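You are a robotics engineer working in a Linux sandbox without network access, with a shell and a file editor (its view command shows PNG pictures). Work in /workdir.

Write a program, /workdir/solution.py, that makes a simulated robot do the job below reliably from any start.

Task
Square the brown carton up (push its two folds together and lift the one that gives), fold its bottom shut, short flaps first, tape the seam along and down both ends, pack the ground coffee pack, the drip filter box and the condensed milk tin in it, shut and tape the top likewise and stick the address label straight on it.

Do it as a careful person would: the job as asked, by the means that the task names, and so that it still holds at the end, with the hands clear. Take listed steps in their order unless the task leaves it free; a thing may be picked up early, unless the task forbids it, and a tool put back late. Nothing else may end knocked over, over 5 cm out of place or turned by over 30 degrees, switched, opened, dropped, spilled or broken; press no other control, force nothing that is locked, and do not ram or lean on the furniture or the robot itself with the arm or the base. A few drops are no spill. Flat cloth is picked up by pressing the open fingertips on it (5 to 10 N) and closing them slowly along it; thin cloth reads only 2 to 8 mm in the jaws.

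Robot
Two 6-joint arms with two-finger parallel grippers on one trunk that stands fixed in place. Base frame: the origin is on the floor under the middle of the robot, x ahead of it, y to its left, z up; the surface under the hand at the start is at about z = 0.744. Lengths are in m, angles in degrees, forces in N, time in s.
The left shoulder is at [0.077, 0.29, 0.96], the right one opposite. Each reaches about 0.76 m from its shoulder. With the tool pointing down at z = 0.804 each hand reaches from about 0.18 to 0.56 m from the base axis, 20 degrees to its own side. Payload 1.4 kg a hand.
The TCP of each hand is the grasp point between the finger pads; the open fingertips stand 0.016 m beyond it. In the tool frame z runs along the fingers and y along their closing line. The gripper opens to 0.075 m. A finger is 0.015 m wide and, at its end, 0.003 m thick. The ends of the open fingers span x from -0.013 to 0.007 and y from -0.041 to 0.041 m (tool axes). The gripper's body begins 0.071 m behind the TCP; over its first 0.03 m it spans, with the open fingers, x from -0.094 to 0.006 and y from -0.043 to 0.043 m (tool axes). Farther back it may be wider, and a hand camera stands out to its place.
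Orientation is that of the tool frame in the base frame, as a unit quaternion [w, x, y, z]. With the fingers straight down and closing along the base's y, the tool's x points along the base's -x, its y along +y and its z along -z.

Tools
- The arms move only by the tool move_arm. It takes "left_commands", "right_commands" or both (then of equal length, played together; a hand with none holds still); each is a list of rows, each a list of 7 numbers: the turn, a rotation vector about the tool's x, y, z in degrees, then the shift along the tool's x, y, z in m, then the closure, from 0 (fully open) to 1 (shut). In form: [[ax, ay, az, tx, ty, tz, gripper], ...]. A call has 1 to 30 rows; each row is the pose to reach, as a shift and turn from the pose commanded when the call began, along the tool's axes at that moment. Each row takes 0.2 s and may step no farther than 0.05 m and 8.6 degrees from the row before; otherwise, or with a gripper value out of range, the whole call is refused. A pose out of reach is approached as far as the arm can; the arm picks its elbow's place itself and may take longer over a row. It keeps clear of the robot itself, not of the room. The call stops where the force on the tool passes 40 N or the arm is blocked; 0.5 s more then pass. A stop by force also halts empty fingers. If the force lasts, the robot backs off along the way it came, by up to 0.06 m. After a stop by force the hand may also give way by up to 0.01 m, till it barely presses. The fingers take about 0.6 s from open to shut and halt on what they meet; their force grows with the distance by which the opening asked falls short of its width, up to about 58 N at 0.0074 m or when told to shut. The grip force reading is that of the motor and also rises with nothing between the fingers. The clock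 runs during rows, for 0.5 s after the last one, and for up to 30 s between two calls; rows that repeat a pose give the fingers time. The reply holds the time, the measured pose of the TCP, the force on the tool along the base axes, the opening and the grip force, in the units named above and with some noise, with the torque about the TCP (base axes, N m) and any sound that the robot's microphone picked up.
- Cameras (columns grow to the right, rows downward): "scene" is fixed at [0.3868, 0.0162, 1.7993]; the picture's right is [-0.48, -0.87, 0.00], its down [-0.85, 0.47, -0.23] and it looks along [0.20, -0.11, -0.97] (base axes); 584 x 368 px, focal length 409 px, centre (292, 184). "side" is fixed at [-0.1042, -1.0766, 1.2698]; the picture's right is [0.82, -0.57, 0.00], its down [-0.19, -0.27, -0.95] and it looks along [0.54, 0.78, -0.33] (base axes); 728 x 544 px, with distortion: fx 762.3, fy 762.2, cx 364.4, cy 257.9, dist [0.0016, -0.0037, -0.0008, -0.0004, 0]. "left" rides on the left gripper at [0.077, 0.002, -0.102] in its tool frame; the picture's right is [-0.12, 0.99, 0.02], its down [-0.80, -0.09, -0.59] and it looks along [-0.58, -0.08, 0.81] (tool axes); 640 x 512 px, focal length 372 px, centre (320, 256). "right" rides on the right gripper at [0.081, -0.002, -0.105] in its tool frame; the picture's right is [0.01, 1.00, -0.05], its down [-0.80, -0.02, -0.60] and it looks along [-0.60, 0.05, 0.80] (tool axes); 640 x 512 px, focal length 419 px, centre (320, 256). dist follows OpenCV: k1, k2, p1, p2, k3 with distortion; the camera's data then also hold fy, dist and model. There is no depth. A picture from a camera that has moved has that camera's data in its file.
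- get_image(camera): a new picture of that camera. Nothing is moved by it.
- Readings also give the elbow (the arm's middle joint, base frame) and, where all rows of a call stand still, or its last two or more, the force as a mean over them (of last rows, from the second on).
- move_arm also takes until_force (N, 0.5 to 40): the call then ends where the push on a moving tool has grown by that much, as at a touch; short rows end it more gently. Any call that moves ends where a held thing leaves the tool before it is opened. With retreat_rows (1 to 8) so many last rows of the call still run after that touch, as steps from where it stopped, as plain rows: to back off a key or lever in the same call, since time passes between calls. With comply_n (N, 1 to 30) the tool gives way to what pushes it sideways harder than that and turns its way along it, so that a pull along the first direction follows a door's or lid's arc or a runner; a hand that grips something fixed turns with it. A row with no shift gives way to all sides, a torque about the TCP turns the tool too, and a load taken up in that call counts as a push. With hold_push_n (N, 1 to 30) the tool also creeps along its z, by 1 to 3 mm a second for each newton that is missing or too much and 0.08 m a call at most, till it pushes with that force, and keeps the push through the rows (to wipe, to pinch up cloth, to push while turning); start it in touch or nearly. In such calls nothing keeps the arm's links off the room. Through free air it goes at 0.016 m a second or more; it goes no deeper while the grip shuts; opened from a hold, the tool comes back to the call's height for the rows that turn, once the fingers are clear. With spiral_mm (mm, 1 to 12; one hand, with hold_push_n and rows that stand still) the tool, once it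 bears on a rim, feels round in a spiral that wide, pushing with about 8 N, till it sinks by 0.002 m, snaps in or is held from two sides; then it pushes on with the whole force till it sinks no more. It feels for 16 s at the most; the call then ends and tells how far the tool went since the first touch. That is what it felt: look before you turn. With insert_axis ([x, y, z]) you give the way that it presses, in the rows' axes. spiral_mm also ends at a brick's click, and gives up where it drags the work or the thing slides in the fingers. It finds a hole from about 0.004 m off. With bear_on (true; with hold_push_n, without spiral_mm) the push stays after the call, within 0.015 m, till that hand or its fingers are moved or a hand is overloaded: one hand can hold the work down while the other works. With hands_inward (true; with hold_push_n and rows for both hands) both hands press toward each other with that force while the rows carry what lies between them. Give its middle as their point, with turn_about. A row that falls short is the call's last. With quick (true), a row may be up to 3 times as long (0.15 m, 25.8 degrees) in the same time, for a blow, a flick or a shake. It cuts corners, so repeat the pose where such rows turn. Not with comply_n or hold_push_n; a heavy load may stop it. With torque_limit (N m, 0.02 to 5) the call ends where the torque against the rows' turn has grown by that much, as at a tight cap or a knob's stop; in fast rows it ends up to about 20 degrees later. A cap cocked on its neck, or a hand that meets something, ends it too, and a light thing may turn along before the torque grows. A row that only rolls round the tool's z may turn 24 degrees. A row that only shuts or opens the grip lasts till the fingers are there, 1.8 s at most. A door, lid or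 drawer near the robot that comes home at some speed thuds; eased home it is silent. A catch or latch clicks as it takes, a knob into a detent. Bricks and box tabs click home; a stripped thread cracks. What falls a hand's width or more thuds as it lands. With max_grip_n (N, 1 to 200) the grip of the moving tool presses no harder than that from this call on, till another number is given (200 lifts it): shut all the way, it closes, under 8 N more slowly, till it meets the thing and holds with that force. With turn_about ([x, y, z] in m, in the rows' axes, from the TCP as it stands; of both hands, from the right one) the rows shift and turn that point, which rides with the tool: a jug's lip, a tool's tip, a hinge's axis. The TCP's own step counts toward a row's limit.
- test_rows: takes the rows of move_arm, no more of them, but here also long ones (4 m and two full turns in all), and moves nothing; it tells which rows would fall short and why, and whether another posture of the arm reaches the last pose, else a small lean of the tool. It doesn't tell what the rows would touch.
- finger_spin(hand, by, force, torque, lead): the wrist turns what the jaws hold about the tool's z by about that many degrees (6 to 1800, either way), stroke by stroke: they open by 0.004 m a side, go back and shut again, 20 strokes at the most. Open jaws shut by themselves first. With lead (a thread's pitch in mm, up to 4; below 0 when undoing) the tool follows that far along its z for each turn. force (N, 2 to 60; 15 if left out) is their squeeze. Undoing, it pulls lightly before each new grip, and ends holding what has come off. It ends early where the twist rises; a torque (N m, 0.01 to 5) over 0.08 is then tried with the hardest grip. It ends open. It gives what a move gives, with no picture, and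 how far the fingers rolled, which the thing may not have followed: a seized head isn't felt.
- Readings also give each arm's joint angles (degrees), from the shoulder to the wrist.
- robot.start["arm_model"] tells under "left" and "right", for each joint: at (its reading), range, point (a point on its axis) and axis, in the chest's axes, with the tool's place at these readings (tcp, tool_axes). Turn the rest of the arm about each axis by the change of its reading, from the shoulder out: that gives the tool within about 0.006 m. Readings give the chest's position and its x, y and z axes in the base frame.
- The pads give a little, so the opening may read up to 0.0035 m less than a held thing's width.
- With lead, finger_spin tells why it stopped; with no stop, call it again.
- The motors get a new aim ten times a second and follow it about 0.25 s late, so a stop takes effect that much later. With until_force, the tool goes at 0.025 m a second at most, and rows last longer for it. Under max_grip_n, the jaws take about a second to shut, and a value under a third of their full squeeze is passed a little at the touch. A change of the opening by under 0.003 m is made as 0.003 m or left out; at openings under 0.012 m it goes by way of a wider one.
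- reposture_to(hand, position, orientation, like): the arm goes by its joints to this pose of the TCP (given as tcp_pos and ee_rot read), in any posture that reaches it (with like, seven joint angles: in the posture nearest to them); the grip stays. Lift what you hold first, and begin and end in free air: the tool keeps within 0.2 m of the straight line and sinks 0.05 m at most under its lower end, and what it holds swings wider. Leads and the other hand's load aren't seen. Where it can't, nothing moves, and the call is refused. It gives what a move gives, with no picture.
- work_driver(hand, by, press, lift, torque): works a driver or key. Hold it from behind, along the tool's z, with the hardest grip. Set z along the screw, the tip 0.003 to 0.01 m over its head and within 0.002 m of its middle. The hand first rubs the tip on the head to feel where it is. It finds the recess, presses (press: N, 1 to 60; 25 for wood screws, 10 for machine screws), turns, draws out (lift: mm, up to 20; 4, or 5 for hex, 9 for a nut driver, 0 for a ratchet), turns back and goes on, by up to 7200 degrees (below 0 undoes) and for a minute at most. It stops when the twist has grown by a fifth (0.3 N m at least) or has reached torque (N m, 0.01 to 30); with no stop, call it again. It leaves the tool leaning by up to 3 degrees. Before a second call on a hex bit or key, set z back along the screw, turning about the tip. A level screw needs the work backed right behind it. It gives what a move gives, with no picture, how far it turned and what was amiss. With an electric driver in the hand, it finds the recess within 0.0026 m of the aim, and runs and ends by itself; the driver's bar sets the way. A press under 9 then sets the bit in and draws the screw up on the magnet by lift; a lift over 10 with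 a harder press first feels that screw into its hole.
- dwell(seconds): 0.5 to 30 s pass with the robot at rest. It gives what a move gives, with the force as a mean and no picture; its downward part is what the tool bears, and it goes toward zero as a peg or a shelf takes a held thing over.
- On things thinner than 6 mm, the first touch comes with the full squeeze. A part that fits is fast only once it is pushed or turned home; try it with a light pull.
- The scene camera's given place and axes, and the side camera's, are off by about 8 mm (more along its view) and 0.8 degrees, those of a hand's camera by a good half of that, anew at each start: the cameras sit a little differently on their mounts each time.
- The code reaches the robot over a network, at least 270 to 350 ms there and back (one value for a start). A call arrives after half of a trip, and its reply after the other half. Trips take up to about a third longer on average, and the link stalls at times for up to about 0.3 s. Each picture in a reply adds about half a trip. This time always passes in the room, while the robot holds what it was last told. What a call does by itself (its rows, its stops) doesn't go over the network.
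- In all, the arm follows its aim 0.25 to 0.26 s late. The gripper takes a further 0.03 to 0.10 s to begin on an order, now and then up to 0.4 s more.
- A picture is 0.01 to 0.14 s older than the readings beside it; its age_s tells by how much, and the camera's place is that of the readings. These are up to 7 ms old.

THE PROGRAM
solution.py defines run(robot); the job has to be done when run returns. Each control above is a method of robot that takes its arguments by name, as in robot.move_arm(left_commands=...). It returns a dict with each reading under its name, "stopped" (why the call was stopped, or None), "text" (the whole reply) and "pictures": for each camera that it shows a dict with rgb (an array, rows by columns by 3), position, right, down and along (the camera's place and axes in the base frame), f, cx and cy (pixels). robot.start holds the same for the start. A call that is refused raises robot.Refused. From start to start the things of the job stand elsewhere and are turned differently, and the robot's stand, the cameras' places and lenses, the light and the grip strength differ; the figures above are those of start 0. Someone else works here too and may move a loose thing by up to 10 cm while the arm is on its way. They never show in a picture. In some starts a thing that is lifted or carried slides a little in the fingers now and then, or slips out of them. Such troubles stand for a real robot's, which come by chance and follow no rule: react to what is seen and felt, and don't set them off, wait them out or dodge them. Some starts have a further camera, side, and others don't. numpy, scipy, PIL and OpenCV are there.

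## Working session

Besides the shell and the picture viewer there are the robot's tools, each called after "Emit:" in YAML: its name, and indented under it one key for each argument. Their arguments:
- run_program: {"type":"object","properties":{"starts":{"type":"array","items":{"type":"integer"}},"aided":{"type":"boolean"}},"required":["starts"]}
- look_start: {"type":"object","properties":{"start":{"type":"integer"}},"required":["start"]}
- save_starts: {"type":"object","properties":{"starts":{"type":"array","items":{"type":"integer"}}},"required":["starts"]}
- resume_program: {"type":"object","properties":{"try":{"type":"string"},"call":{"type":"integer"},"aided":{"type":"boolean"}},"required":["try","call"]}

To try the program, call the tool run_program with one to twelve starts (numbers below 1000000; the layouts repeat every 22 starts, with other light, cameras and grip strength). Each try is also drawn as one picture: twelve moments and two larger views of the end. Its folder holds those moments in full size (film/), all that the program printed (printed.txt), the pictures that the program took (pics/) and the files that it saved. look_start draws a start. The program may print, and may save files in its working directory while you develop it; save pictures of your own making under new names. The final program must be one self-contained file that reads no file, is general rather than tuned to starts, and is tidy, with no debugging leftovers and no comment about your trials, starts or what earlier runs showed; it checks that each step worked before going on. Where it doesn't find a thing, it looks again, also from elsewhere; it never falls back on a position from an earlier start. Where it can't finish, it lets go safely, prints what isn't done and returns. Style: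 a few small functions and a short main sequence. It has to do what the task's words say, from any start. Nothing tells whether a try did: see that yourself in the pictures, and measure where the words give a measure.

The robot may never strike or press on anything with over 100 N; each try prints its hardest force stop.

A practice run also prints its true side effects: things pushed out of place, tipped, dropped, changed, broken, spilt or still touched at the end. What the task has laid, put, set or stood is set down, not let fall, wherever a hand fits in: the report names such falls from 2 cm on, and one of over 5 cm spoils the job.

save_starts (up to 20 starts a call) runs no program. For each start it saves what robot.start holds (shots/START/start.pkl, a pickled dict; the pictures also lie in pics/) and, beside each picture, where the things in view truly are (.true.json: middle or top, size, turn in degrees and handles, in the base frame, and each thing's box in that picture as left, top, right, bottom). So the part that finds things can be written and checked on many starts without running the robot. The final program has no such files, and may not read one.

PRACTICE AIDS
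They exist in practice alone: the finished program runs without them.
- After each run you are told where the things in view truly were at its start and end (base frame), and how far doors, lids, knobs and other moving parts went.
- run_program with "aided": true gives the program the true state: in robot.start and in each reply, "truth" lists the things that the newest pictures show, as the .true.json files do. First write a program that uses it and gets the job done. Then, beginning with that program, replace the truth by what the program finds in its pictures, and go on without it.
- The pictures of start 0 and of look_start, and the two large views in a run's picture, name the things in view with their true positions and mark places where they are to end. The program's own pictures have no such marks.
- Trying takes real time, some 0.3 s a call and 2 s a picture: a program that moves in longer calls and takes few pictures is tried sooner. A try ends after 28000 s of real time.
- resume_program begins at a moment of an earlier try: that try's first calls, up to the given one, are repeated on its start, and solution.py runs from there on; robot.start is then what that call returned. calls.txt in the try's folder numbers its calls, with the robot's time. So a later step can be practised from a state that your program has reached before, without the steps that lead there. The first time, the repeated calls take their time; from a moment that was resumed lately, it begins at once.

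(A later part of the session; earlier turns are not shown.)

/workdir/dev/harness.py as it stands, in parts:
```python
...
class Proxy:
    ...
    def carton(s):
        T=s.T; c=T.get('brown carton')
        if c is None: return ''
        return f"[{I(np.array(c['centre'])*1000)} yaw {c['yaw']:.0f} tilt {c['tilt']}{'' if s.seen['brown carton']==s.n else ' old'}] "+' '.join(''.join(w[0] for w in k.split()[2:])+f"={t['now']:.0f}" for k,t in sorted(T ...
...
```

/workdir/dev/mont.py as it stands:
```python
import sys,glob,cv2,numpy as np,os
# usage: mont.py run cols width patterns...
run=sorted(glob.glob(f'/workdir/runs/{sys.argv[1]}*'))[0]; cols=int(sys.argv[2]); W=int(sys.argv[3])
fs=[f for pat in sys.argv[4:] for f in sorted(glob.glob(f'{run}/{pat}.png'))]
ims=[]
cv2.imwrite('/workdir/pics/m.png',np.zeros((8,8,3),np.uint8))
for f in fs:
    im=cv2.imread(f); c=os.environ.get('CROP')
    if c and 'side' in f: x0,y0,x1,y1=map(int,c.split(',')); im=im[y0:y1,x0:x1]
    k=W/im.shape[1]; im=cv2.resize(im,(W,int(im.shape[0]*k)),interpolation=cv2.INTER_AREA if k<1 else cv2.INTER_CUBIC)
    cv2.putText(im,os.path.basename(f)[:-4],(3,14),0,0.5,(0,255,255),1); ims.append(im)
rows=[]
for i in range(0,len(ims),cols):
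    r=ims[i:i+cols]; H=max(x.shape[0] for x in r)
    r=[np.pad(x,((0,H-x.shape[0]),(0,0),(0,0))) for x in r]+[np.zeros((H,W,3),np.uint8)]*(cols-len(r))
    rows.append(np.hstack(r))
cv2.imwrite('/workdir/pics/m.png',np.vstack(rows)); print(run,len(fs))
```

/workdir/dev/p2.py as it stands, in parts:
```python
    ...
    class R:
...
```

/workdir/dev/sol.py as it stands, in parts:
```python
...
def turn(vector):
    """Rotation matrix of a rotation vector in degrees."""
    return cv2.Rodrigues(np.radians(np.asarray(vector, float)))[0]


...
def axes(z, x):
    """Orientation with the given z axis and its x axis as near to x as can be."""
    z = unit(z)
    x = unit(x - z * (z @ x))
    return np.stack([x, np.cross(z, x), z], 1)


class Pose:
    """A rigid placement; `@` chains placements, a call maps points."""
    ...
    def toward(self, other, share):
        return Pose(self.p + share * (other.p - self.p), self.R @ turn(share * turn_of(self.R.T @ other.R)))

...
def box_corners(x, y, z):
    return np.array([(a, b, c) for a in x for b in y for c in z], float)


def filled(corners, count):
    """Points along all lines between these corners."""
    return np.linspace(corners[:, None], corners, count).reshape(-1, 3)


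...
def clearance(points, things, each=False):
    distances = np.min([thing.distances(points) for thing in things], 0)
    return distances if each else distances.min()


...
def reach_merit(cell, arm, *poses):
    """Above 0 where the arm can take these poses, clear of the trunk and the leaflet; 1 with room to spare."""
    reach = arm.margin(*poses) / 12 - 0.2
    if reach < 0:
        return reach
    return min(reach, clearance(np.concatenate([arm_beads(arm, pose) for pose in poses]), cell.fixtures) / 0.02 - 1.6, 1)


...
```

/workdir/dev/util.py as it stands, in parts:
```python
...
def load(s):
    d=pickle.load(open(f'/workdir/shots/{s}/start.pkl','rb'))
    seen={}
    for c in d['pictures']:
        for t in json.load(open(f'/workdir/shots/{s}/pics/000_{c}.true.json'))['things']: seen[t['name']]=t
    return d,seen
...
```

```bash
cd /workdir && cat dev/harness.py; cat dev/lg.sh
```

```text
"""dev only: logging proxy, checkpoints"""
import pickle,glob,os,sys,time,numpy as np,cv2
np.set_printoptions(precision=3,suppress=True,linewidth=200)
def I(v): return ','.join(str(int(round(x))) for x in v)
LOG=[None]
def log(*a):
    with open('log.txt','a') as f: print(*a,file=f)
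class Proxy:
    def __init__(s,robot):
        s.r=robot; s.start=robot.start; s.Refused=robot.Refused; s.n=0; s.T={}; s.cell=None; s.tag='p'; s.gauge=None; s.seen={}
        s.upd(robot.start); s.cams=['side']
    def upd(s,r):
        for t in r.get('truth',[]): s.T[t['name']]=t; s.seen[t['name']]=s.n
    def __getattr__(s,name):
        if name.startswith('__') or name=='dry': raise AttributeError(name)
        def f(**kw):
            s.save(s.n); s.n+=1; r=getattr(s.r,name)(**kw); s.upd(r)
            if name=='get_image':
                c=kw['camera']; p=r['pictures'][c]; fn=f'{s.n:03d}_{s.tag}_{c}'
                cv2.imwrite(fn+'.png',p['rgb'][...,::-1])
                pickle.dump(dict({k:v for k,v in p.items() if k!='rgb'},T=dict(s.T),cell=s.dump()),open(fn+'.pkl','wb'))
            else:
                L=[]
                for a in (s.cell.arms if s.cell else []):
                    h=a.side
                    if h+'_tcp_pos' in r:
                        a.note(r); e=''
                        if h+'_commands' in kw:
                            row=kw[h+'_commands'][-1]; from sol import turn,turn_of
                            w=a.chain(a.wanted)[0]; e=f"d={I((a.reading.p-w.p)*1000)}/{w.distance(a.reading)[1]:.0f}"
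                            if not r['stopped']:
                                with open('stiff.txt','a') as fh: print(a.sign,*a.joints(a.command@type(a.command)(row[3:6],turn(row[:3]))),*a.joints(a.reading),*a.force,*r.get(h+'_torque',[0,0,0]),file=fh)
                        if e or kw.get('hand')==h: L.append(f"{h[0]} {I(a.pose.p*1000)} {e} F={I(a.force)} g={a.gap*1000:.0f}")
                extra=[l for l in r['text'].split('\n') if l and not l.startswith(('time_s','left_','right_','chest','left joints allow','right joints allow','stops so far'))]
                log(f"#{s.n}"+('' if name=='move_arm' else ' '+name[:5]),' | '.join(L),*[x.replace(' hand out of reach, approached as far as the arm can',' OOR')[:130] for x in extra])
            return r
        return f
    def dump(s):
        c=s.cell
        if c is None: return None
        for o in (c,*c.arms): o.robot=None
        pics=getattr(c,"pictures",[]); c.pictures=[]; b=pickle.dumps(c); c.pictures=pics
        for o in (c,*c.arms): o.robot=s
        return b
    def save(s,name):
        os.makedirs('st',exist_ok=True); pickle.dump(dict(cell=s.dump(),n=s.n,T=s.T,gauge=s.gauge),open(f'st/state_{name}.pkl','wb'))
    def mark(s,name): s.save(name); s.save(s.n); log('MARK',name,s.n)
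    def snap(s,tag,*cams):
        s.tag=tag
        for c in cams or ('side' if 'side' in s.cams else 'scene',):
            try: s.get_image(camera=c)
            except s.Refused:
                if not cams and not hasattr(s,'dry') and c=='side': s.cams=[]; s.get_image(camera='scene')
        s.tag='p'; log('  ',tag,s.carton())
    def carton(s):
        T=s.T; c=T.get('brown carton')
        if c is None: return ''
        return f"[{I(np.array(c['centre'])*1000)} yaw {c['yaw']:.0f} tilt {c['tilt']}{'' if s.seen['brown carton']==s.n else ' old'}] "+' '.join(''.join(w[0] for w in k.split()[2:])+f"={t['now']:.0f}" for k,t in sorted(T.items()) if 'now' in t and abs(t['now'])>1 and not(abs(t['now']-90)<.6 and ('bottom' in k or 'wall' in k)) and s.seen.get(k)==s.n and 'back wall' not in k and not('right wall' in k and s.seen.get('brown carton left wall')==s.n))
def begin(robot,state=None):
    import sol
    p=Proxy(robot)
    if state:
        run,name=state
        if '_' not in run: run+='_'+os.getcwd().split('_')[-1]
        d=pickle.load(open(sorted(glob.glob(f'/workdir/runs/{run}*/**/state_{name}.pkl',recursive=True))[-1],'rb'))
        p.cell=pickle.loads(d['cell']); p.n=d['n']; p.T={**d['T'],**p.T}; p.gauge=d['gauge']; p.seen={k:0 for k in p.T}
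        for o in (p.cell,*p.cell.arms): o.robot=p
        for a in p.cell.arms: a.pair=p.cell.arms
    else: p.cell=sol.Cell(p)
    return p,p.cell
def loadpic(f):
    import sol
    d=pickle.load(open(f,'rb')); d['rgb']=cv2.imread(f[:-4]+'.png')[...,::-1]; cell=pickle.loads(d['cell']); cam=f[:-4].split('_')[-1]
    class R:
        def get_image(s,camera): return {'pictures':{camera:d}}
    for o in (cell,*cell.arms): o.robot=R()
    return (sol.Picture(d) if cam=='side' else cell.look({'left':cell.left,'right':cell.right}.get(cam))),cell,d['T']
def flat_pose(p,c):
    import sol; from util import flat_truth
    t=p.T['brown carton']; return sol.level(*t['centre'][:2],c.table,t['yaw'])
def hold(p,arm,pose,force=(0,0,0),n=1):
    pass
def rest_of(fn,after,**v):
    import inspect,textwrap,sol
    src=inspect.getsource(fn); head=src[src.index('\n')+1:]; i=head.index(after); i=head.index('\n',i)+1
    import re
    defs=''.join(re.findall(r'    def .*\n(?:(?:        .*)?\n)+',head[:i]))
    exec('def _f():\n'+defs+head[i:]+'\n_f()',dict(vars(sol),**v))

def hooks(p,c):
    import sol
    def seen(name,pose,form,q):
        t=p.T.get(name); e='?'
        if t and 'carton' not in name: e=I((pose.p-t['centre']-p.gauge)[:2]*1000)+'/'+I([sol.wrap(sol.heading(pose.R[:,0])-t['yaw'],90)])+('' if p.n-p.seen[name]<3 else ' old')+(' true '+I(np.array(t['size'])*1000) if len(form) else '')
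        if 'carton' in name and 'brown carton back wall' in p.T:
            m=(np.array(p.T['brown carton']['centre'])+p.T['brown carton back wall']['centre'])/2+p.gauge
            e=I((pose([.075*np.sin(np.radians(90-p.T.get('brown carton left wall',{'now':88})['now'])),0,-.0505])-m)@pose.R*1000)+'/'+I([sol.wrap(sol.heading(pose.R[:,0])-p.T['brown carton']['yaw'],180)])+' '+p.carton()
        log('  SEEN',name[:6],I(pose.p[:2]*1000),I([sol.heading(pose.R[:,0])]),I(np.array(form)*(1 if 'carton' in name else 1000)),f'q={q:.2f} err',e)
    sol.CLOSE=lambda a,b,q:log('  CLOSE',I((b.p-a.p)[:2]*1000),I([a.distance(b)[1]]),f'q={q:.2f}')
    sol.SEEN=seen; sol.SNAP=p.snap; sol.MARK=p.mark
def gauge(p,c):
    t=p.T.get('brown carton')
    p.gauge=c.carton.p-[*t['centre'][:2],t['foot_top_z'][0]] if t else np.zeros(3); log('gauge',I(p.gauge*1000))

def guarded(p,f):
    import sol,traceback
    try: f()
    except sol.Failed as e: log('FAILED',e); print('FAILED',e)
    except Exception: log('FAILED',traceback.format_exc()[-900:]); print('CRASH')
    p.mark('end')

NAMES='seen room tube inverted bottom lying upright coffee drip tin top label way home'.split()
def drive(robot,state=None,first='seen',last='home',snaps=True,pre=None,tries=7):
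    """runs the job's steps first..last (named by the mark that follows them)"""
    import sol
    p,c=begin(robot,state); hooks(p,c)
    def mark(n):
        if n=='cal': gauge(p,c)
        p.mark(n)
    sol.MARK=mark; sol.NOTE=lambda *a:log('  NOTE',*[round(x,3) if isinstance(x,float) else x for x in a])
    def snap(t):
        if not snaps or (snaps is not True and t not in snaps): return
        p.snap(t)
        if t in 'ijklno' and 'red tape gun' in p.T:
            from exp import rep; log('     ',rep(p,c))
    sol.SNAP=snap
    def job():
        if pre: pre(p,c)
        for n,(_,step,*args) in list(zip(NAMES,sol.job()))[NAMES.index(first):NAMES.index(last)+1]:
            sol.insist(step,c,*args,tries=tries if n in ('bottom','top') else 7); p.mark(n)
    guarded(p,job)
#!/bin/bash
# lg.sh run [from-pattern] [n]: compact log
cd /workdir; awk -v p="${2:-.}" '$0~p{f=1} f' $(ls -d runs/$1 runs/$1* 2>/dev/null | head -1)/log.txt | grep -v ' repos ' | grep -vE '^#[0-9]+ (l [12][0-9][0-9],[0-9]+,1[01][0-9][0-9] [^|]*\| )?r [12][0-9][0-9],-[0-9]+,1[01][0-9][0-9] [^ ]* [^ ]* g=75$' | sed 's/heard: //; s/; the comm.*//' | cut -c1-${W:-170} | head -${3:-90}
```

```bash
cd /workdir && W=170 dev/lg.sh 083_start101 'MARK tube' 40; grep -n 'NOTE tip\|SEEN addres\|SEEN leafle' runs/083_start101/log.txt; ls runs/083_start101 | grep png | tail -30; ls runs/083_start101/film
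```

```text
MARK tube 331
  SEEN carton 371,-15 -112 0 q=0.95 err 0,-1,0/0 [425,-38,737 yaw -112 tilt 0] lw=85
  NOTE raising 0.358
#337 l 282,53,880 d=-7,2,-9/3 F=0,0,1 g=75
  CLOSE -1,3 1 q=0.96
#340 l 332,31,885 d=-3,-1,-5/1 F=0,-1,2 g=75
#341 l 336,29,901 d=2,-3,11/5 F=-1,0,4 g=3
#342 l 495,-140,1029 d=13,-16,42/10 F=-7,6,14 g=3
#343 l 485,-143,1013 d=3,-20,47/9 F=-10,9,22 g=3
#344 l 485,-130,979 d=3,-7,12/3 F=-4,2,5 g=52
#345 l 463,-59,1010 d=1,0,-1/0 F=5,-3,0 g=52
  SEEN carton 448,-143 -91 0 q=0.73 err 6,27,-17/0 [358,-139,853 yaw -91 tilt 69] bbf=-2 ftf=2 lw=80
MARK inverted 349
  SEEN carton 439,-143 -96 0 q=0.78 err 5,18,-17/-5 [358,-139,853 yaw -91 tilt 69] bbf=-2 btf=-28 ftf=2 lw=80
#354 r 419,-333,1040 d=-2,0,1/1 F=2,-1,2 g=0
#355 l 375,-8,1026 d=-2,2,-2/0 F=-4,2,-2 g=75
#357 l 370,-63,971 d=-2,2,0/1 F=-2,2,1 g=75
#358 l 372,-65,971 d=0,1,0/1 F=-1,3,0 g=0
#359 l 372,-65,969 d=0,1,-2/1 F=2,-3,2 g=75
#360 l 379,-11,1027 d=2,-2,-1/0 F=0,0,-2 g=75
  NOTE STOPPED shut_and_tape the fingers missed the flap
  SEEN carton 308,-187 -132 0 q=0.47 err -9,-3,56/-42 [293,-192,737 yaw -90 tilt 0 old] btf=-28 fbf=1 ftf=1 lw=67
#365 r 421,-332,1038 d=0,1,-1/1 F=0,0,1 g=0
#366 l 339,-42,1028 d=3,-1,1/1 F=-4,3,-4 g=75
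#367 l 297,-84,970 d=-2,1,-1/1 F=5,-4,1 g=75
#368 l 298,-85,971 d=-2,0,0/1 F=6,-3,2 g=0
#369 l 298,-84,971 d=-2,0,-1/1 F=0,0,0 g=75
#370 l 336,-41,1026 d=0,0,-1/0 F=4,-2,0 g=75
  NOTE STOPPED shut_and_tape the fingers missed the flap
  SEEN carton 289,-202 -132 -1 q=0.60 err 16,-7,56/-42 [293,-192,737 yaw -90 tilt 0 old] btf=-28 fbf=1 ftf=1 lw=67
#375 r 421,-335,1036 d=1,-2,-3/0 F=-2,1,-1 g=0
#376 l 318,-57,1029 d=1,-1,1/1 F=-4,2,-1 g=75
#377 l 278,-97,970 d=-2,2,-1/1 F=5,-4,2 g=75
#378 l 280,-98,969 d=-1,1,-2/0 F=3,-1,-2 g=0
#379 l 280,-99,969 d=0,1,-2/0 F=3,-2,0 g=75
#380 l 319,-58,1026 d=2,-1,-1/0 F=4,-4,1 g=75
  NOTE STOPPED shut_and_tape the fingers missed the flap
  SEEN carton 295,-228 -163 -1 q=0.60 err 23,14,56/-73 [293,-192,737 yaw -90 tilt 0 old] btf=-28 fbf=1 ftf=1 lw=67
#385 r 422,-335,1041 d=2,-2,2/1 F=-4,2,-3 g=0
#387 l 379,-109,1032 d=3,3,-1/26 F=0,0,0 g=75
84:  SEEN leafle 507,-539 -41  q=0.89 err -3,-2/-1 old
86:  SEEN addres 606,-152 -129  q=0.71 err -5,0/0
96:  NOTE tip [340. -70.] -88 0.285
306_p_left.png
307_p_right.png
309_p_scene.png
310_p_left.png
311_p_right.png
314_p_scene.png
318_q_side.png
329_p_scene.png
330_p_left.png
331_p_right.png
333_p_scene.png
334_p_left.png
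335_p_right.png
339_p_scene.png
347_p_scene.png
348_p_left.png
349_p_right.png
351_p_scene.png
352_p_left.png
353_p_right.png
362_p_scene.png
363_p_left.png
364_p_right.png
372_p_scene.png
373_p_left.png
374_p_right.png
382_p_scene.png
383_p_left.png
384_p_right.png
film.png
00_0s.png
01_52s.png
02_96s.png
03_193s.png
04_266s.png
05_339s.png
06_420s.png
07_454s.png
08_491s.png
09_579s.png
10_616s.png
11_710s.png
```

```bash
cd /workdir && python3 dev/mont.py 083_start101 3 584 333_p_scene 339_p_scene 347_p_scene 318_q_side 348_p_left 349_p_right; W=170 dev/lg.sh 083_start123 'MARK tube' 14
```

```text
/workdir/runs/083_start101 6
MARK tube 295
  SEEN carton 392,19 -114 0 q=0.95 err -2,-1,-2/0 [445,-1,737 yaw -114 tilt 0] lw=85
  NOTE raising 0.954
#301 l 309,89,887 d=-3,2,-3/1 F=0,-1,3 g=75
  CLOSE -2,1 1 q=0.97
#304 l 354,67,884 d=-3,0,-6/2 F=-2,0,3 g=75
#305 l 359,64,902 d=1,-3,12/4 F=1,-2,-2 g=3
#306 l 487,-135,1019 d=9,-15,30/8 F=-6,3,8 g=3
#307 l 486,-141,1012 d=7,-22,43/9 F=-7,4,19 g=3
#308 l 482,-131,984 d=3,-11,16/4 F=-4,2,7 g=53
#309 l 460,-60,1014 d=2,-3,1/1 F=4,-4,1 g=53
  SEEN carton 289,-120 -174 -3 q=0.91 err 14,-1,-4/-87 [306,-153,737 yaw -87 tilt 0 old] bbf=-7 fbf=1 ftf=1 lbf=-1 lw=82
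  NOTE raising -3.621
#314 l 415,-93,990 d=-21,53,163/10 F=-5,3,-3 g=75 | r 141,-197,956 d=-5,-3,130/13 F=0,2,1 g=75 right OOR: row 12 (row 12: the arm would meet the robot's body; short by 0.
```

View /workdir/pics/m.png

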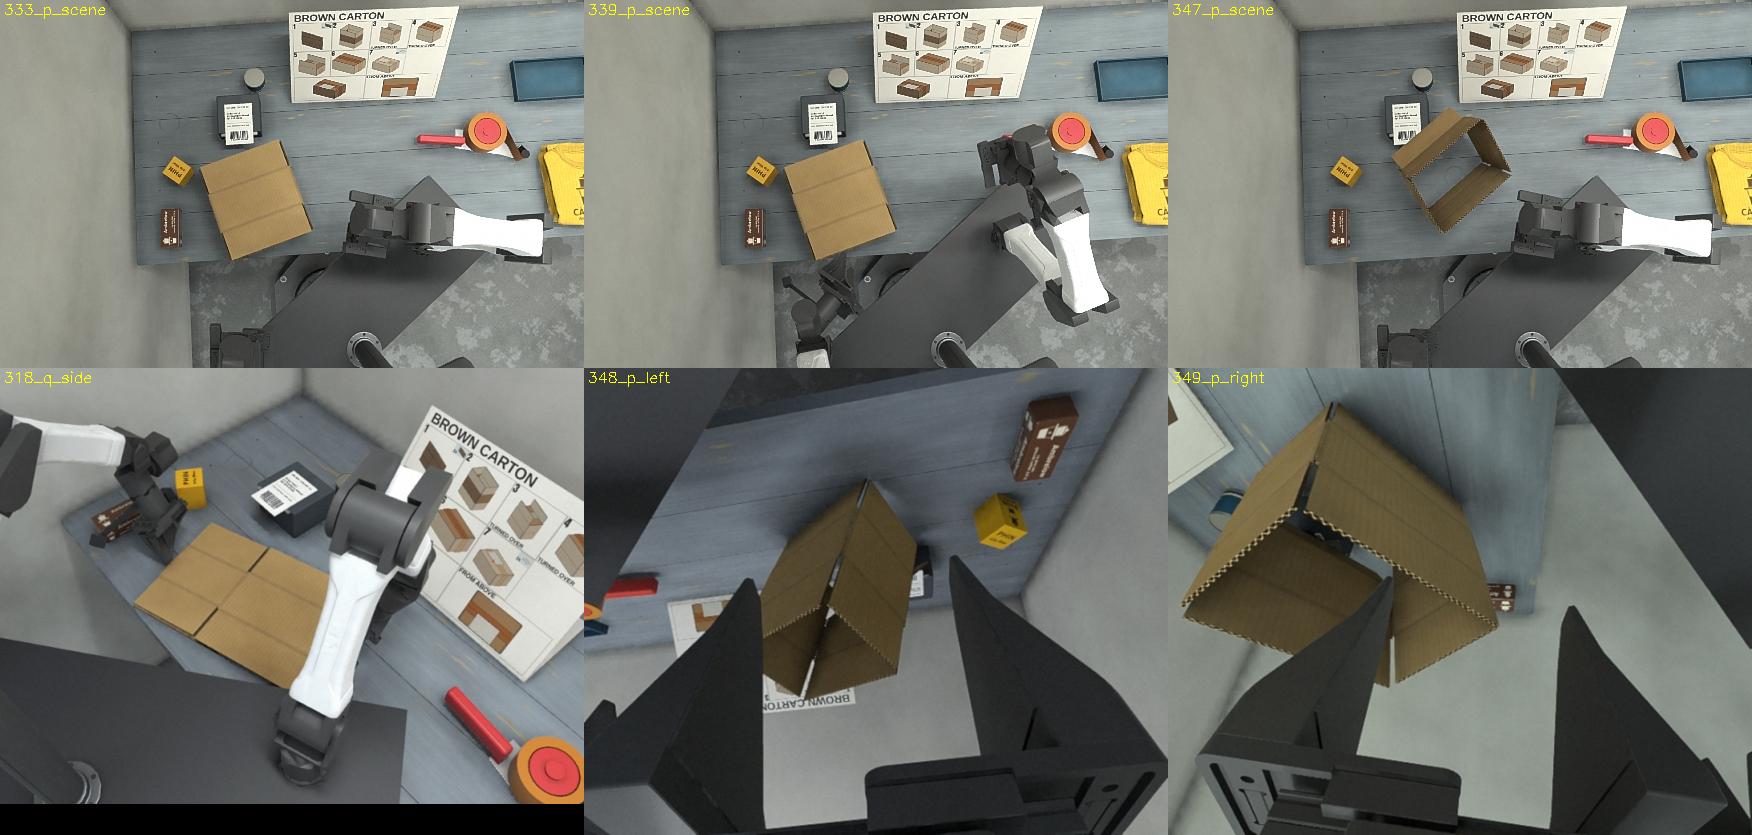

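```bash
cd /workdir && cat dev/p2.py | head -40; cat src/j_fold.py src/k_tape.py
```

```text
from p1 import *
import warnings; warnings.simplefilter('ignore')
def layout(s):
    d,T=load(s)
    class R:
        start=d
        def get_image(s,camera): return {'pictures':{camera:d['pictures'][camera]}}
    c=Cell(R()); o,yaw=flat_truth(T); c.carton=level(*o,yaw); c.table=o[2]
    c.tones[None]=tone_of([c.look()],c.carton); pic=c.look(); c.survey=lambda p:[pic]*3
    c.things['carton']=FLAT.at(c.carton); map_table(c); c.survey=lambda p:[pic]
    return c,T,pic
def top(c,pic,things=(),cols=None):
    g=ground_grid(c.table,.004); im=np.uint8(np.nan_to_num(pic.sample(pic.rgb,g)).clip(0,255))[...,::-1].copy()
    im[c.room(g)<.003,2]=255; im[c.room(g)<.003,1]//=2; im[np.abs(c.inboard(g))<.003]=(0,255,255)
    for i,t in enumerate(things): cv2.polylines(im,[cv2.convexHull(np.int32((t.foot()-g[0,0])[:,1::-1]/.004))],True,cols[i] if cols else (0,255,0),1)
    return im[::-1,::-1][25:215,15:340].copy()
def sheet(ims,n=6):
    ims=ims+[0*ims[0]]*(-len(ims)%n); cv2.imwrite('/workdir/pics/m.png',np.vstack([np.hstack(ims[i:i+n]) for i in range(0,len(ims),n)]))
if __name__=='__main__':
  ims=[]
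  for s in list(range(22))+[25,27]:
    c,T,pic=layout(s)
    for f in (find_gun,find_label):
        try: f(c)
        except Failed as e: print(s,e)
    ims.append(top(c,pic,c.things.values())); cv2.putText(ims[-1],str(s),(3,185),0,0.7,(0,255,0),2)
  sheet(ims)
# ---------------------------------------------------------------- folding the flaps
# The erected carton's frame lies in the middle of its upper opening: x to the right along the seam, y away.

HINGE = {"front": level(0, -0.075, 0, 0), "right": level(0.11, 0, -0.0035, 90),
         "back": level(0, 0.075, 0, 180), "left": level(-0.11, 0, -0.0035, -90)}
RIGHT_TILT = turn(24 * X) @ axes(-0.4 * X - Z, -Y)
LEFT_TILT = axes((1.1, -0.55, -1), -Z) @ turn(-20 * Z)
PRESS_TILT = axes(0.8 * X - Z, -X)
PRESS = placing(POINT, np.array([-0.04, 0, 0.004]), PRESS_TILT)


def flap(name, angle):
    return HINGE[name] @ Pose(R=turn(-angle * X))


def stroke(box, R, *places, y=0.0, point=POINT):
    """Tool poses that lead the fingertips through places (x, z) of the carton."""
    return [box @ placing(point, np.array([x, y, z]), R) for x, z in places]


def roll(arm, box, name, start, end, down=3):
    """Tool poses that turn a long flap, held by its left end, between two angles and bear down lest the carton tilt."""
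    way = 1 if name == "back" else -1
    hold = Pose((0.097 * way, 0, 0.057), axes((-way, 0, -0.33), -Z))
    return [arm.pressing(box @ flap(name, angle) @ hold, -down * (angle > start) * Z) for angle in np.linspace(start, end, 6)]


def crease(cell, arm, tilt, holder, *strokes):
    """Pushes a short flap in by strokes of (y, angles); near the held wall, the push hardly skews the carton."""
    box, hold = cell.carton, holder.aim

    def tip(angle, y, off=0.003, force=0):
        face = box @ flap(arm.side, angle)
        return arm.pressing(placing(POINT, face((arm.sign * y, -off, 0.06 - angle / 4400)), box.R @ tilt), force * face.R[:, 1])

    for y, angles in strokes * 2:
        move({arm: [tip(angles[0], y, 0.025), *[tip(angle, y, force=6) for angle in angles]],
              holder: [hold, *[holder.pressing(hold, 4 * np.cos(np.radians(angle)) * arm.sign * box.R[:, 0]) for angle in angles]]},
             speed=0.06)
        SNAP('A')
        cell.carton = box + (holder.pose(POINT) - hold(POINT)) * [1, 1, 0]
        x, _, z = cell.carton.inverse()(arm.pose(POINT))
        if abs(x) < 0.085 and z < 0.015:
            return
        move({arm: [tip(angles[-1] / 2, y, 0.01), tip(10, y, 0.02)], holder: [hold]}, speed=0.09)
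    raise Stopped(f"the {arm.side} short flap jams")


def fold_short_flaps(cell, box):
    """Slides the carton to `box`, creases both short flaps and leaves the right hand holding them down."""
    left, right = cell.arms
    steady = Pose((-0.07, -0.075, 0.055), axes(X - Z, -X))
    right.fly(*stroke(box, RIGHT_TILT, (0.145, 0.11), y=-0.04), SHUT)
    left.fly(cell.carton @ steady @ Pose(-0.08 * Z), OPEN)
    pinch(left, cell.carton @ steady, 200)
    left.go(box @ steady, speed=0.07, spin=15)
    cell.carton = box
    crease(cell, right, RIGHT_TILT, left, (-0.04, range(0, 37, 12)), (-0.005, range(10, 86, 15)))

    steady = cell.carton @ Pose((0.03, -0.075, 0.055), axes(-0.12 * X - Z, -X))
    right.go(*stroke(box, RIGHT_TILT, (0.09, 0.11)))
    left.jaws(0.5)
    left.go(left.aim @ Pose(-0.07 * Z), SHUT, *stroke(box, LEFT_TILT, (-0.15, 0.1), y=-0.05))
    right.go(0.3, right.eased(steady + 0.05 * Z))
    pinch(right, steady, 200)
    crease(cell, left, LEFT_TILT, right, (-0.057, range(0, 85, 12)))

    right.jaws(OPEN)
    right.go(right.eased(steady + 0.055 * Z))
    above, *down = stroke(cell.carton, RIGHT_TILT, (-0.02, 0.11), (-0.047, 0.02), (-0.048, 0), y=-0.008, point=POINT + 0.04 * Y)
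    right.go(above)
    right.go(*down, speed=0.08)
    SNAP('c')


def fold_back_flap(cell):
    """Rolls the back flap over the short ones, which the right hand leaves halfway."""
    (left, right), box = cell.arms, cell.carton
    first, *rest = roll(left, box, "back", 0, 42)
    left.go(*stroke(box, LEFT_TILT, (-0.15, 0.06), y=-0.05), 0.3, first @ Pose(-0.06 * Z))
    pinch(left, first, 200)
    left.go(*rest, speed=0.05)
    SNAP('d')
    right.go(right.aim @ Pose(-0.14 * Z), speed=0.1)
    cell.park(right)
    left.go(*roll(left, box, "back", 42, 82)[1:], speed=0.05)
    cell.slant["back"] = 36
    SNAP('e')
    left.go(*roll(left, box, "back", 82, 42), speed=0.08)
    left.jaws(0.5)
    left.go(left.aim @ Pose(-0.06 * Z))


def fold_front_flap(cell, goal, depth):
    """Slides the carton to `goal` by its front flap, rolls that in and leaves the left hand holding it shut."""
    left, right = cell.arms
    first, slid = (roll(left, box, "front", cell.slant["front"], 82)[0] for box in (cell.carton, goal))
    left.fly(first @ Pose(-0.06 * Z) + 0.05 * Z, 0.3, first @ Pose(-0.06 * Z))
    pinch(left, first, 200)
    left.go(slid, speed=0.07, spin=15)
    cell.carton = goal
    with holding(left):
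        locate_carton(cell, carton_shape(depth, **cell.slant))
    box = cell.carton
    left.go(*roll(left, box, "front", cell.slant["front"], 82), speed=0.05)
    cell.slant["front"] = 36
    SNAP('f')
    above, touching, pinned = map(right.eased, stroke(box, RIGHT_TILT, (0.05, 0.09), (0.05, 0.027), (0.05, 0.009), y=-0.028))
    right.fly(above, SHUT, touching)
    move({left: roll(left, box, "front", 80, 80)[:1], right: [pinned, right.pressing(pinned, -5 * Z)]}, speed=0.04)
    left.jaws(0.85)
    left.go(left.aim @ Pose(-0.048 * Z), left.aim @ Pose(-0.06 * Z) + 0.07 * Z, speed=0.06)
    SNAP('g')
    press_shut(cell, 0.013)
    right.go(pinned, above)
    SNAP('h')


def press_shut(cell, aside=0.0):
    """Brings both long flaps down with the open left hand, which may come from a little aside."""
    left = cell.left
    way = [cell.carton @ placing(POINT, np.array(point), PRESS_TILT) for point in (
        (-0.13, aside, 0.095), (-0.04, aside, 0.08), (-0.04, aside, 0.05), (-0.04, 0, 0.035))]
    left.fly(way[0], OPEN, way[1])
    left.go(*way[2:], cell.carton @ PRESS, 0.3, speed=0.05)
    bear_down(cell)
    cell.slant = {"front": 65, "back": 65}


def bear_down(cell):
    cell.left.go(cell.left.pressing(cell.carton @ PRESS, -16 * Z), speed=0.05)


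def shut(cell, end, depth):
    """Folds in the flaps that are not creased yet and leaves the left hand holding them all down."""
    if not cell.slant["back"]:
        locate_carton(cell, carton_shape(depth))
        fold_short_flaps(cell, cell.stations["fold " + end] + depth * Z)
        fold_back_flap(cell)
    shape, station = carton_shape(depth, **cell.slant), cell.stations["tape " + end]
    locate_carton(cell, shape)
    if cell.slant["front"] < 50:
        fold_front_flap(cell, station + depth * Z, depth)
        return
    if not cell.carton.is_near(station + depth * Z, 0.03, 7):
        shove(cell, station, 0, depth - 0.04, shape)
        locate_carton(cell, shape)
    press_shut(cell)


# ---------------------------------------------------------------- taping

ROLLER = 0.0125
END, TOP = 0.1118, 0.002  # the shut carton's outer faces
SHIFTS = np.mgrid[-40:41, -60:61].reshape(2, -1).T


def rolling(cell, held, x, z, facing, lean, force=0, off=0.0, aside=0.0):
    """The aim that presses the roller on the point (x, z) of a face turned `facing` degrees from the top."""
    normal = turn(facing * Y) @ Z
    gun = Pose([x, aside, z] + (ROLLER + off) * normal, turn(-lean * Y) @ axes(-Y, -Z))
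    return cell.right.pressing(cell.carton @ gun @ held, -force * cell.carton.R @ normal, held.inverse().p)


def shifted(picture, image, points):
    """The image's mean where it should show these points, for each of the SHIFTS in pixels."""
    return ndimage.map_coordinates(image, (picture.project(points) + SHIFTS[:, None]).T[::-1], order=1).mean(0)


def sight_roller(cell, held):
    """The gun droops in the jaws; returns the hand's pose on it as the left camera shows the roller over the seam."""
    cell.right.go(rolling(cell, held, END, TOP, 0, 15, off=0.035))
    picture, box, gun = cell.look(cell.left), cell.carton, cell.right.pose @ held.inverse()
    card, tape = (partial(shifted, picture, likeness(picture, colour)) for colour in ("card", "tape"))
    steps = (np.gradient(picture.shades[..., 2], axis=1) / 0.03).clip(-1, 1) * (1 - cv2.dilate(picture.hidden, np.ones((9, 9))))
    line = np.max([np.abs(shifted(picture, steps, box(np.linspace((-0.1, skew, TOP), (0.08, 0, TOP), 40))))
                   for skew in np.linspace(-0.008, 0.008, 17)], 0)
    across, near = np.linspace(-0.022, 0.022, 12), np.r_[0.002, 0.005, 0.008]
    seam = (card(box(box_corners((END,), across, TOP - near))) - card(box(box_corners((END,), across, TOP + near)))
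            + 2 * line - (((SHIFTS + (10, 20)) / (40, 80)) ** 2).sum(1))
    roller = (tape(gun(box_corners((-0.02, -0.01, 0, 0.005, 0.01), (0,), across))) - tape(gun(box_corners((0.015, 0.02), (0,), across)))
              - tape(gun(box_corners((-0.01, 0, 0.01), (0,), np.r_[-0.023 - near, 0.023 + near]))))
    expect(roller.max() > 1.5, "the gun has slid in the fingers")
    pixels = SHIFTS[roller.argmax()] - SHIFTS[seam.argmax()]
    along, _, aside = gun.R.T @ picture.pose.R[:, :2] @ pixels * picture.pose.inverse()(gun.p)[2] / picture.f
    NOTE("sight", along, aside, SHIFTS[seam.argmax()], SHIFTS[roller.argmax()], float(roller.max()))
    return Pose(held.p - along * X, turn(np.degrees(aside / -held.p[0]) * Y) @ held.R)


def tape_seam(cell, held):
    """Rolls tape up the right end, along the seam and down the left end, while the left hand holds the carton."""
    (left, right), box, at = cell.arms, cell.carton, partial(rolling, cell, held)

    def roller():
        return box.inverse()((right.pose @ held.inverse()).p)

    def feel(x, z, facing, lean):
        """Sets the roller on a face; returns how far before its expected place that was met."""
        right.go(at(x, z, facing, lean), at(x, z, facing, lean, 6), speed=0.035)
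        NOTE("feel", facing, (1000 * roller()).round())
        return np.clip((roller() - [x, 0, z]) @ turn(facing * Y) @ Z - ROLLER, -0.012, 0.003)

    right.go(at(END, 0.03, 90, 15, off=0.03), at(END, -0.07, 90, 15, off=0.025), speed=0.1)
    off = feel(END, -0.07, 90, 15)
    SNAP('i')
    right.go(at(END, -0.07, 90, 15, 6, off), at(END, -0.012, 90, 15, 6, off),
             *[at(END, TOP, facing, 15, 1, off * facing / 90) for facing in (90, 60, 30, 0)], speed=0.035)
    off = feel(END - 0.008, TOP, 0, 15)
    right.go(at(END - 0.01, TOP, 0, 15, 7, off), at(0.025, TOP, 0, 5, 7, off), speed=0.035)
    SNAP('j')
    expect(roller()[0] < 0.052, "the gun's roller is caught")
    hold = box @ placing(POINT, np.array([-0.06, 0.055, TOP]), axes(turn(-52 * Z) @ turn(-68 * Y) @ -Z, -Z))
    left.go(*stroke(box, PRESS_TILT, (-0.04, 0.004), (-0.07, 0.03)), SHUT, hold + 0.03 * Z, speed=0.1)
    left.go(hold, left.pressing(hold, -15 * Z), speed=0.05)
    SNAP('k')
    right.go(at(-0.04, TOP, 0, 35, 7, off, 0.006), at(0.01 - END, TOP, 0, 52, 7, off, 0.009), speed=0.035, spin=20)
    SNAP('l')
    expect(roller()[0] < 0.035 - END, "the gun's roller is caught")
    right.go(at(-END, TOP, 0, 53, 3, aside=0.005), at(-END - 0.03, TOP, 0, 53), at(-END, -0.028, -90, 53, off=0.018), speed=0.035)
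    off = feel(-END, -0.028, -90, 53)
    right.go(at(-END, -0.028, -90, 53, 5, off), at(-END, -0.07, -90, 53, 5, off), speed=0.035)
    SNAP('n')
    right.go(at(-END, -0.072, -90, 45, 4, off), at(-END, -0.072, -90, 40), speed=0.05, spin=15)
    right.go(at(-END, -0.06, -90, 35, off=0.04), at(-END, 0.06, -90, 25, off=0.06), speed=0.08, spin=20)
    SNAP('o')
    left.go(hold, hold + 0.04 * Z + 0.05 * box.R[:, 1])
    cell.park(left)


def run_gun(cell, held):
    """Tapes the seam and, however that went, brings the gun out the way it came in."""
    right, outside = cell.right, rolling(cell, held, END, 0.06, 90, 15, off=0.08)
    right.fly(outside)
    try:
        held = cell.held = sight_roller(cell, held)
        tape_seam(cell, held)
    finally:
        x = cell.carton.inverse()((right.pose @ held.inverse()).p)[0]
        right.go(rolling(cell, held, x, TOP, 0, 20, off=0.05), rolling(cell, held, 0.1, TOP, 0, 15, off=0.07), outside)


def is_taped(cell):
    """Whether the hand cameras show tape, warmer than the card beside it, along the seam and down both ends."""
    along, across = np.meshgrid(np.r_[-0.158, -0.14, -0.1:0.11:0.02, 0.14, 0.158], (-0.042, -0.012, 0.012, 0.042))
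    points = cell.carton(np.stack([along.clip(-END, END), across, TOP - (np.abs(along) - END).clip(0)], -1))
    pictures = [cell.look(cell.left)]
    view = cell.carton @ Pose((0.18, -0.058, 0.07), turn(-40 * Z) @ axes(-Z, X))
    cell.right.fly(cell.right.eased(view + 0.04 * Z), cell.right.eased(view))
    pictures.append(cell.look(cell.right))
    lift(cell.right, 0.04)
    contrast = [-0.5, 0.5, 0.5, -0.5] @ np.where(along < 0.07, *(picture.sample(picture.shades[..., 0], points) for picture in pictures))
    NOTE("tape", (100 * contrast).round())
    return not (contrast < 0.08).any()


def holds_shut(cell):
    """Whether the left fingers straddle the seam and their camera shows no flap standing up beside them."""
    picture = cell.look(cell.left)
    beside = cell.carton([box_corners((-0.1,), (0.035 * side, 0.05 * side), (0.04, 0.05)) for side in (-1, 1)])
    return (abs(cell.carton.inverse()(cell.left.pose(POINT))[1]) < 0.02
            and not (picture.sample(likeness(picture, "card"), beside) > 0).all(1).any())


def fetch_gun(cell, depth):
    """Takes up the gun for taping; returns the hand's pose on it."""
    held = take_gun(cell, insist(bring_gun, cell, "gun rest"), GUN_GRIPS[0])
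    lift(cell.right, depth + 0.06)
    return held


def shut_and_tape(cell, end, depth):
    """Shuts and tapes the upper end of the carton; tells whether it is seen to be taped."""
    shape = carton_shape(depth, 90, 90)
    shut(cell, end, depth)
    MARK('shut_' + end)
    with holding(cell.left):
        locate_carton(cell, shape)
        NOTE("press", (1000 * cell.carton.inverse()(cell.left.pose(POINT))).round())
        expect(holds_shut(cell), "the hand does not hold both long flaps")
        held = insist(fetch_gun, cell, depth)
    bear_down(cell)
    run_gun(cell, held)
    set_down(cell.right, cell.stations["gun rest"] @ held, depth + 0.06)
    locate_carton(cell, shape)
    expect(is_taped(cell), "the tape has gaps")
    cell.slant = {"front": 0, "back": 0}
    return True
```

```bash
cd /workdir/dev && cat > r1.py <<'E'
from p2 import *
import re,os
RIM=filled(box_corners((-0.112,0.112),(-0.077,0.077),(0,)),9)
for run in sorted(glob.glob('/workdir/runs/08[123]*')):
    L=open(run+'/log.txt').read()
    for k,m in enumerate(re.finditer(r'NOTE raising (\S+)\n#(\d+)',L)):
        S=pickle.load(open(f'{run}/st/state_{m[2]}.pkl','rb')); c=pickle.loads(S['cell'])
        second='MARK lying' in L[:m.start()]
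        depth=SHORT if second else LONG; goal=c.stations['pack' if second else 'fold bottom']+depth*Z
        out=[]
        for back in (0,.02,.04,.06):
            cl=[]
            for share in np.linspace(.2,1,9):
                box=c.carton.toward(goal-back*goal.R[:,1],share)
                box+=(c.table-box(box_corners((0,),(-0.077,0.077),(-depth,FLAP)))[:,2].min())*Z
                cl.append(clearance(box(RIM-depth*Z)*[1,1,0]+(c.table+.03)*Z,[c.things['feeder']]))
            out.append(min(cl)*1000)
        lag=re.findall(r'#\d+ l \S+ d=(\S+) F=(\S+) g=3\n',L[m.start():m.start()+900])
        if out[0]<50: print(run.split('runs/')[1],int(run.split('start')[1])%22,'2nd' if second else '1st',m[1],I(out),lag[1:3])
E
python3 r1.py
```

```text
081_start52 8 1st 0.712 29,33,36,40 [('0,1,0/1', '-7,5,-3'), ('-2,1,-1/1', '7,-4,2')]
081_start56 12 1st 0.29 0,0,0,0 [('1,1,-1/1', '-6,4,-3'), ('0,0,-2/1', '6,-5,0')]
081_start56 12 2nd 1 4,6,9,11 []
081_start56 12 2nd 1 11,14,17,20 [('-1,2,-2/1', '-3,3,0'), ('-2,1,-3/1', '1,-2,1')]
082_start78 12 1st 1 0,0,0,0 [('2,2,1/1', '-6,5,-3'), ('0,3,-4/2', '4,-4,0')]
082_start78 12 2nd 1 0,2,4,6 []
082_start78 12 2nd 1 14,16,19,22 [('-1,3,0/1', '0,-1,1'), ('-3,1,-1/1', '0,1,2')]
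083_start100 12 1st 0.924 0,0,0,0 [('2,2,0/1', '-6,5,-3'), ('0,2,-2/1', '0,0,3')]
083_start100 12 2nd 1 45,49,53,57 [('0,3,-1/1', '-7,8,-2'), ('-2,2,-2/1', '-1,0,1')]
083_start101 13 1st 0.358 0,0,0,0 [('13,-16,42/10', '-7,6,14'), ('3,-20,47/9', '-10,9,22')]
083_start123 13 1st 0.954 0,0,0,0 [('9,-15,30/8', '-6,3,8'), ('7,-22,43/9', '-7,4,19')]
083_start123 13 1st -3.621 0,3,12,19 []
083_start123 13 1st -3.599 0,3,9,17 []
083_start123 13 1st -3.42 0,3,10,18 []
083_start123 13 1st -3.22 0,4,11,18 []
083_start123 13 1st -3.616 0,2,9,17 []
083_start88 0 1st 0.295 37,43,49,53 [('1,2,-1/1', '-7,4,-4'), ('-1,0,1/1', '7,-4,3')]
083_start93 5 1st 0.937 19,24,28,32 [('0,2,-1/0', '-7,4,-4'), ('-2,1,-1/1', '2,-2,1')]
```

```bash
cd /workdir/dev && cat > r1.py <<'E'
from p2 import *
import re,os
RIM=filled(box_corners((-0.112,0.112),(-0.077,0.077),(0,)),9)
def boxes(cell,lying,goal,depth,back):
    for share in np.linspace(0,1,11):
        box=lying.toward(goal,share)-back*np.sin(np.pi*share**2)*cell.edge.R[:,0]
        yield share,box+(cell.table-box(box_corners((0,),(-0.077,0.077),(-depth,FLAP)))[:,2].min()+min(share,.2)/10)*Z
for run in sorted(glob.glob('/workdir/runs/08[123]*')):
    L=open(run+'/log.txt').read()
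    for k,m in enumerate(re.finditer(r'NOTE raising (\S+)\n#(\d+)',L)):
        S=pickle.load(open(f'{run}/st/state_{m[2]}.pkl','rb')); c=pickle.loads(S['cell'])
        second='MARK lying' in L[:m.start()]
        depth=SHORT if second else LONG; goal=c.stations['pack' if second else 'fold bottom']+depth*Z
        out=[];mer=[]
        for back in (0,.025,.05,.075):
            B=list(boxes(c,c.carton,goal,depth,back))
            out.append(1000*min(clearance(b(RIM-depth*Z)-.03*Z,[c.things['feeder']]) for s,b in B[3:]))
            mer.append(max(reach_merit(c,c.left,*[b@HINGE['back']@Pose((al,0,.051),turn(18*(1-s)*X)@axes((-sl,0,-1),X)) for s,b in B]) for sl,al in ((0.78, 0.01), (1.15, 0.02), (1.5, 0.03), (0.5, 0.01))))
        if out[0]<60: print(run.split('runs/')[1],int(run.split('start')[1])%22,'2nd' if second else '1st',m[1],I(out),np.round(mer,2),I(c.carton.p[:2]*1000),I(goal.p[:2]*1000))
E
python3 r1.py
```

```text
081_start52 8 1st 0.712 39,45,48,52 [0.77 0.77 0.77 0.77] 375,-127 440,-190
081_start56 12 1st 0.29 0,11,13,13 [0.29 0.29 0.29 0.29] 381,-72 440,-190
081_start56 12 2nd 1 24,30,36,38 [1 1 1 1] 481,-151 399,-260
081_start56 12 2nd 1 40,43,44,46 [1 1 1 1] 486,-151 399,-260
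082_start75 9 1st 0.708 58,56,59,59 [0.71 0.71 0.71 0.71] 397,-119 440,-190
082_start78 12 1st 1 0,0,2,8 [1 1 1 1] 400,1 440,-190
082_start78 12 2nd 1 21,27,33,37 [1 1 1 1] 486,-147 395,-257
082_start78 12 2nd 1 43,44,45,47 [1 1 1 1] 496,-151 395,-257
083_start100 12 1st 0.924 0,0,4,11 [0.92 0.92 0.92 0.92] 414,17 440,-190
083_start101 13 1st 0.358 0,0,9,17 [0.36 0.36 0.36 0.36] 371,-15 420,-175
083_start123 13 1st 0.954 0,0,0,14 [1 1 1 1] 392,19 416,-172
083_start123 13 1st -3.621 0,0,12,23 [-3.57 -3.57 -3.57 -3.56] 289,-120 416,-172
083_start123 13 1st -3.599 0,1,9,26 [-3.6  -3.53 -3.46 -3.4 ] 291,-120 416,-172
083_start123 13 1st -3.42 0,1,9,27 [-3.42 -3.35 -3.3  -3.28] 289,-119 416,-172
083_start123 13 1st -3.22 0,0,10,28 [-3.22 -3.19 -3.17 -3.15] 288,-119 416,-172
083_start123 13 1st -3.616 0,1,8,26 [-3.62 -3.54 -3.48 -3.42] 291,-119 416,-172
083_start88 0 1st 0.295 51,65,73,78 [0.71 0.71 0.71 0.71] 398,-82 440,-190
083_start93 5 1st 0.937 31,40,52,59 [0.94 0.94 0.94 0.94] 392,-110 440,-190
```

```bash
cd /workdir/dev && sed -i 's/\*cell.edge.R\[:,0\]/*X/; s/(0,.025,.05,.075)/(0,.05,.07,.09)/; s/if out\[0\]<60:/if out[0]<60 or mer[2]<mer[0]-.05:/' r1.py && python3 r1.py
```

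```text
081_start52 8 1st 0.712 39,49,52,55 [0.77 0.77 0.77 0.77] 375,-127 440,-190
081_start56 12 1st 0.29 0,17,21,24 [0.29 0.29 0.29 0.29] 381,-72 440,-190
081_start56 12 2nd 1 24,37,43,47 [1 1 1 1] 481,-151 399,-260
081_start56 12 2nd 1 40,50,54,59 [1 1 1 1] 486,-151 399,-260
082_start75 9 1st 0.708 58,61,61,62 [0.71 0.71 0.71 0.71] 397,-119 440,-190
082_start78 12 1st 1 0,2,5,10 [1 1 1 1] 400,1 440,-190
082_start78 12 2nd 1 21,34,40,45 [1 1 1 1] 486,-147 395,-257
082_start78 12 2nd 1 43,53,57,61 [1 1 1 1] 496,-151 395,-257
083_start100 12 1st 0.924 0,5,10,16 [0.92 0.92 0.92 0.92] 414,17 440,-190
083_start101 13 1st 0.358 0,13,17,23 [0.36 0.36 0.36 0.36] 371,-15 420,-175
083_start123 13 1st 0.954 0,10,19,27 [1 1 1 1] 392,19 416,-172
083_start123 13 1st -3.621 0,18,29,29 [-3.57 -3.57 -3.57 -3.57] 289,-120 416,-172
083_start123 13 1st -3.599 0,23,29,29 [-3.6  -3.42 -3.4  -3.38] 291,-120 416,-172
083_start123 13 1st -3.42 0,23,29,29 [-3.42 -3.29 -3.27 -3.26] 289,-119 416,-172
083_start123 13 1st -3.22 0,22,29,29 [-3.22 -3.16 -3.14 -3.13] 288,-119 416,-172
083_start123 13 1st -3.616 0,23,29,29 [-3.62 -3.43 -3.41 -3.39] 291,-119 416,-172
083_start88 0 1st 0.295 51,74,78,82 [0.71 0.71 0.71 0.71] 398,-82 440,-190
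083_start93 5 1st 0.937 31,55,61,65 [0.94 0.94 0.94 0.94] 392,-110 440,-190
```

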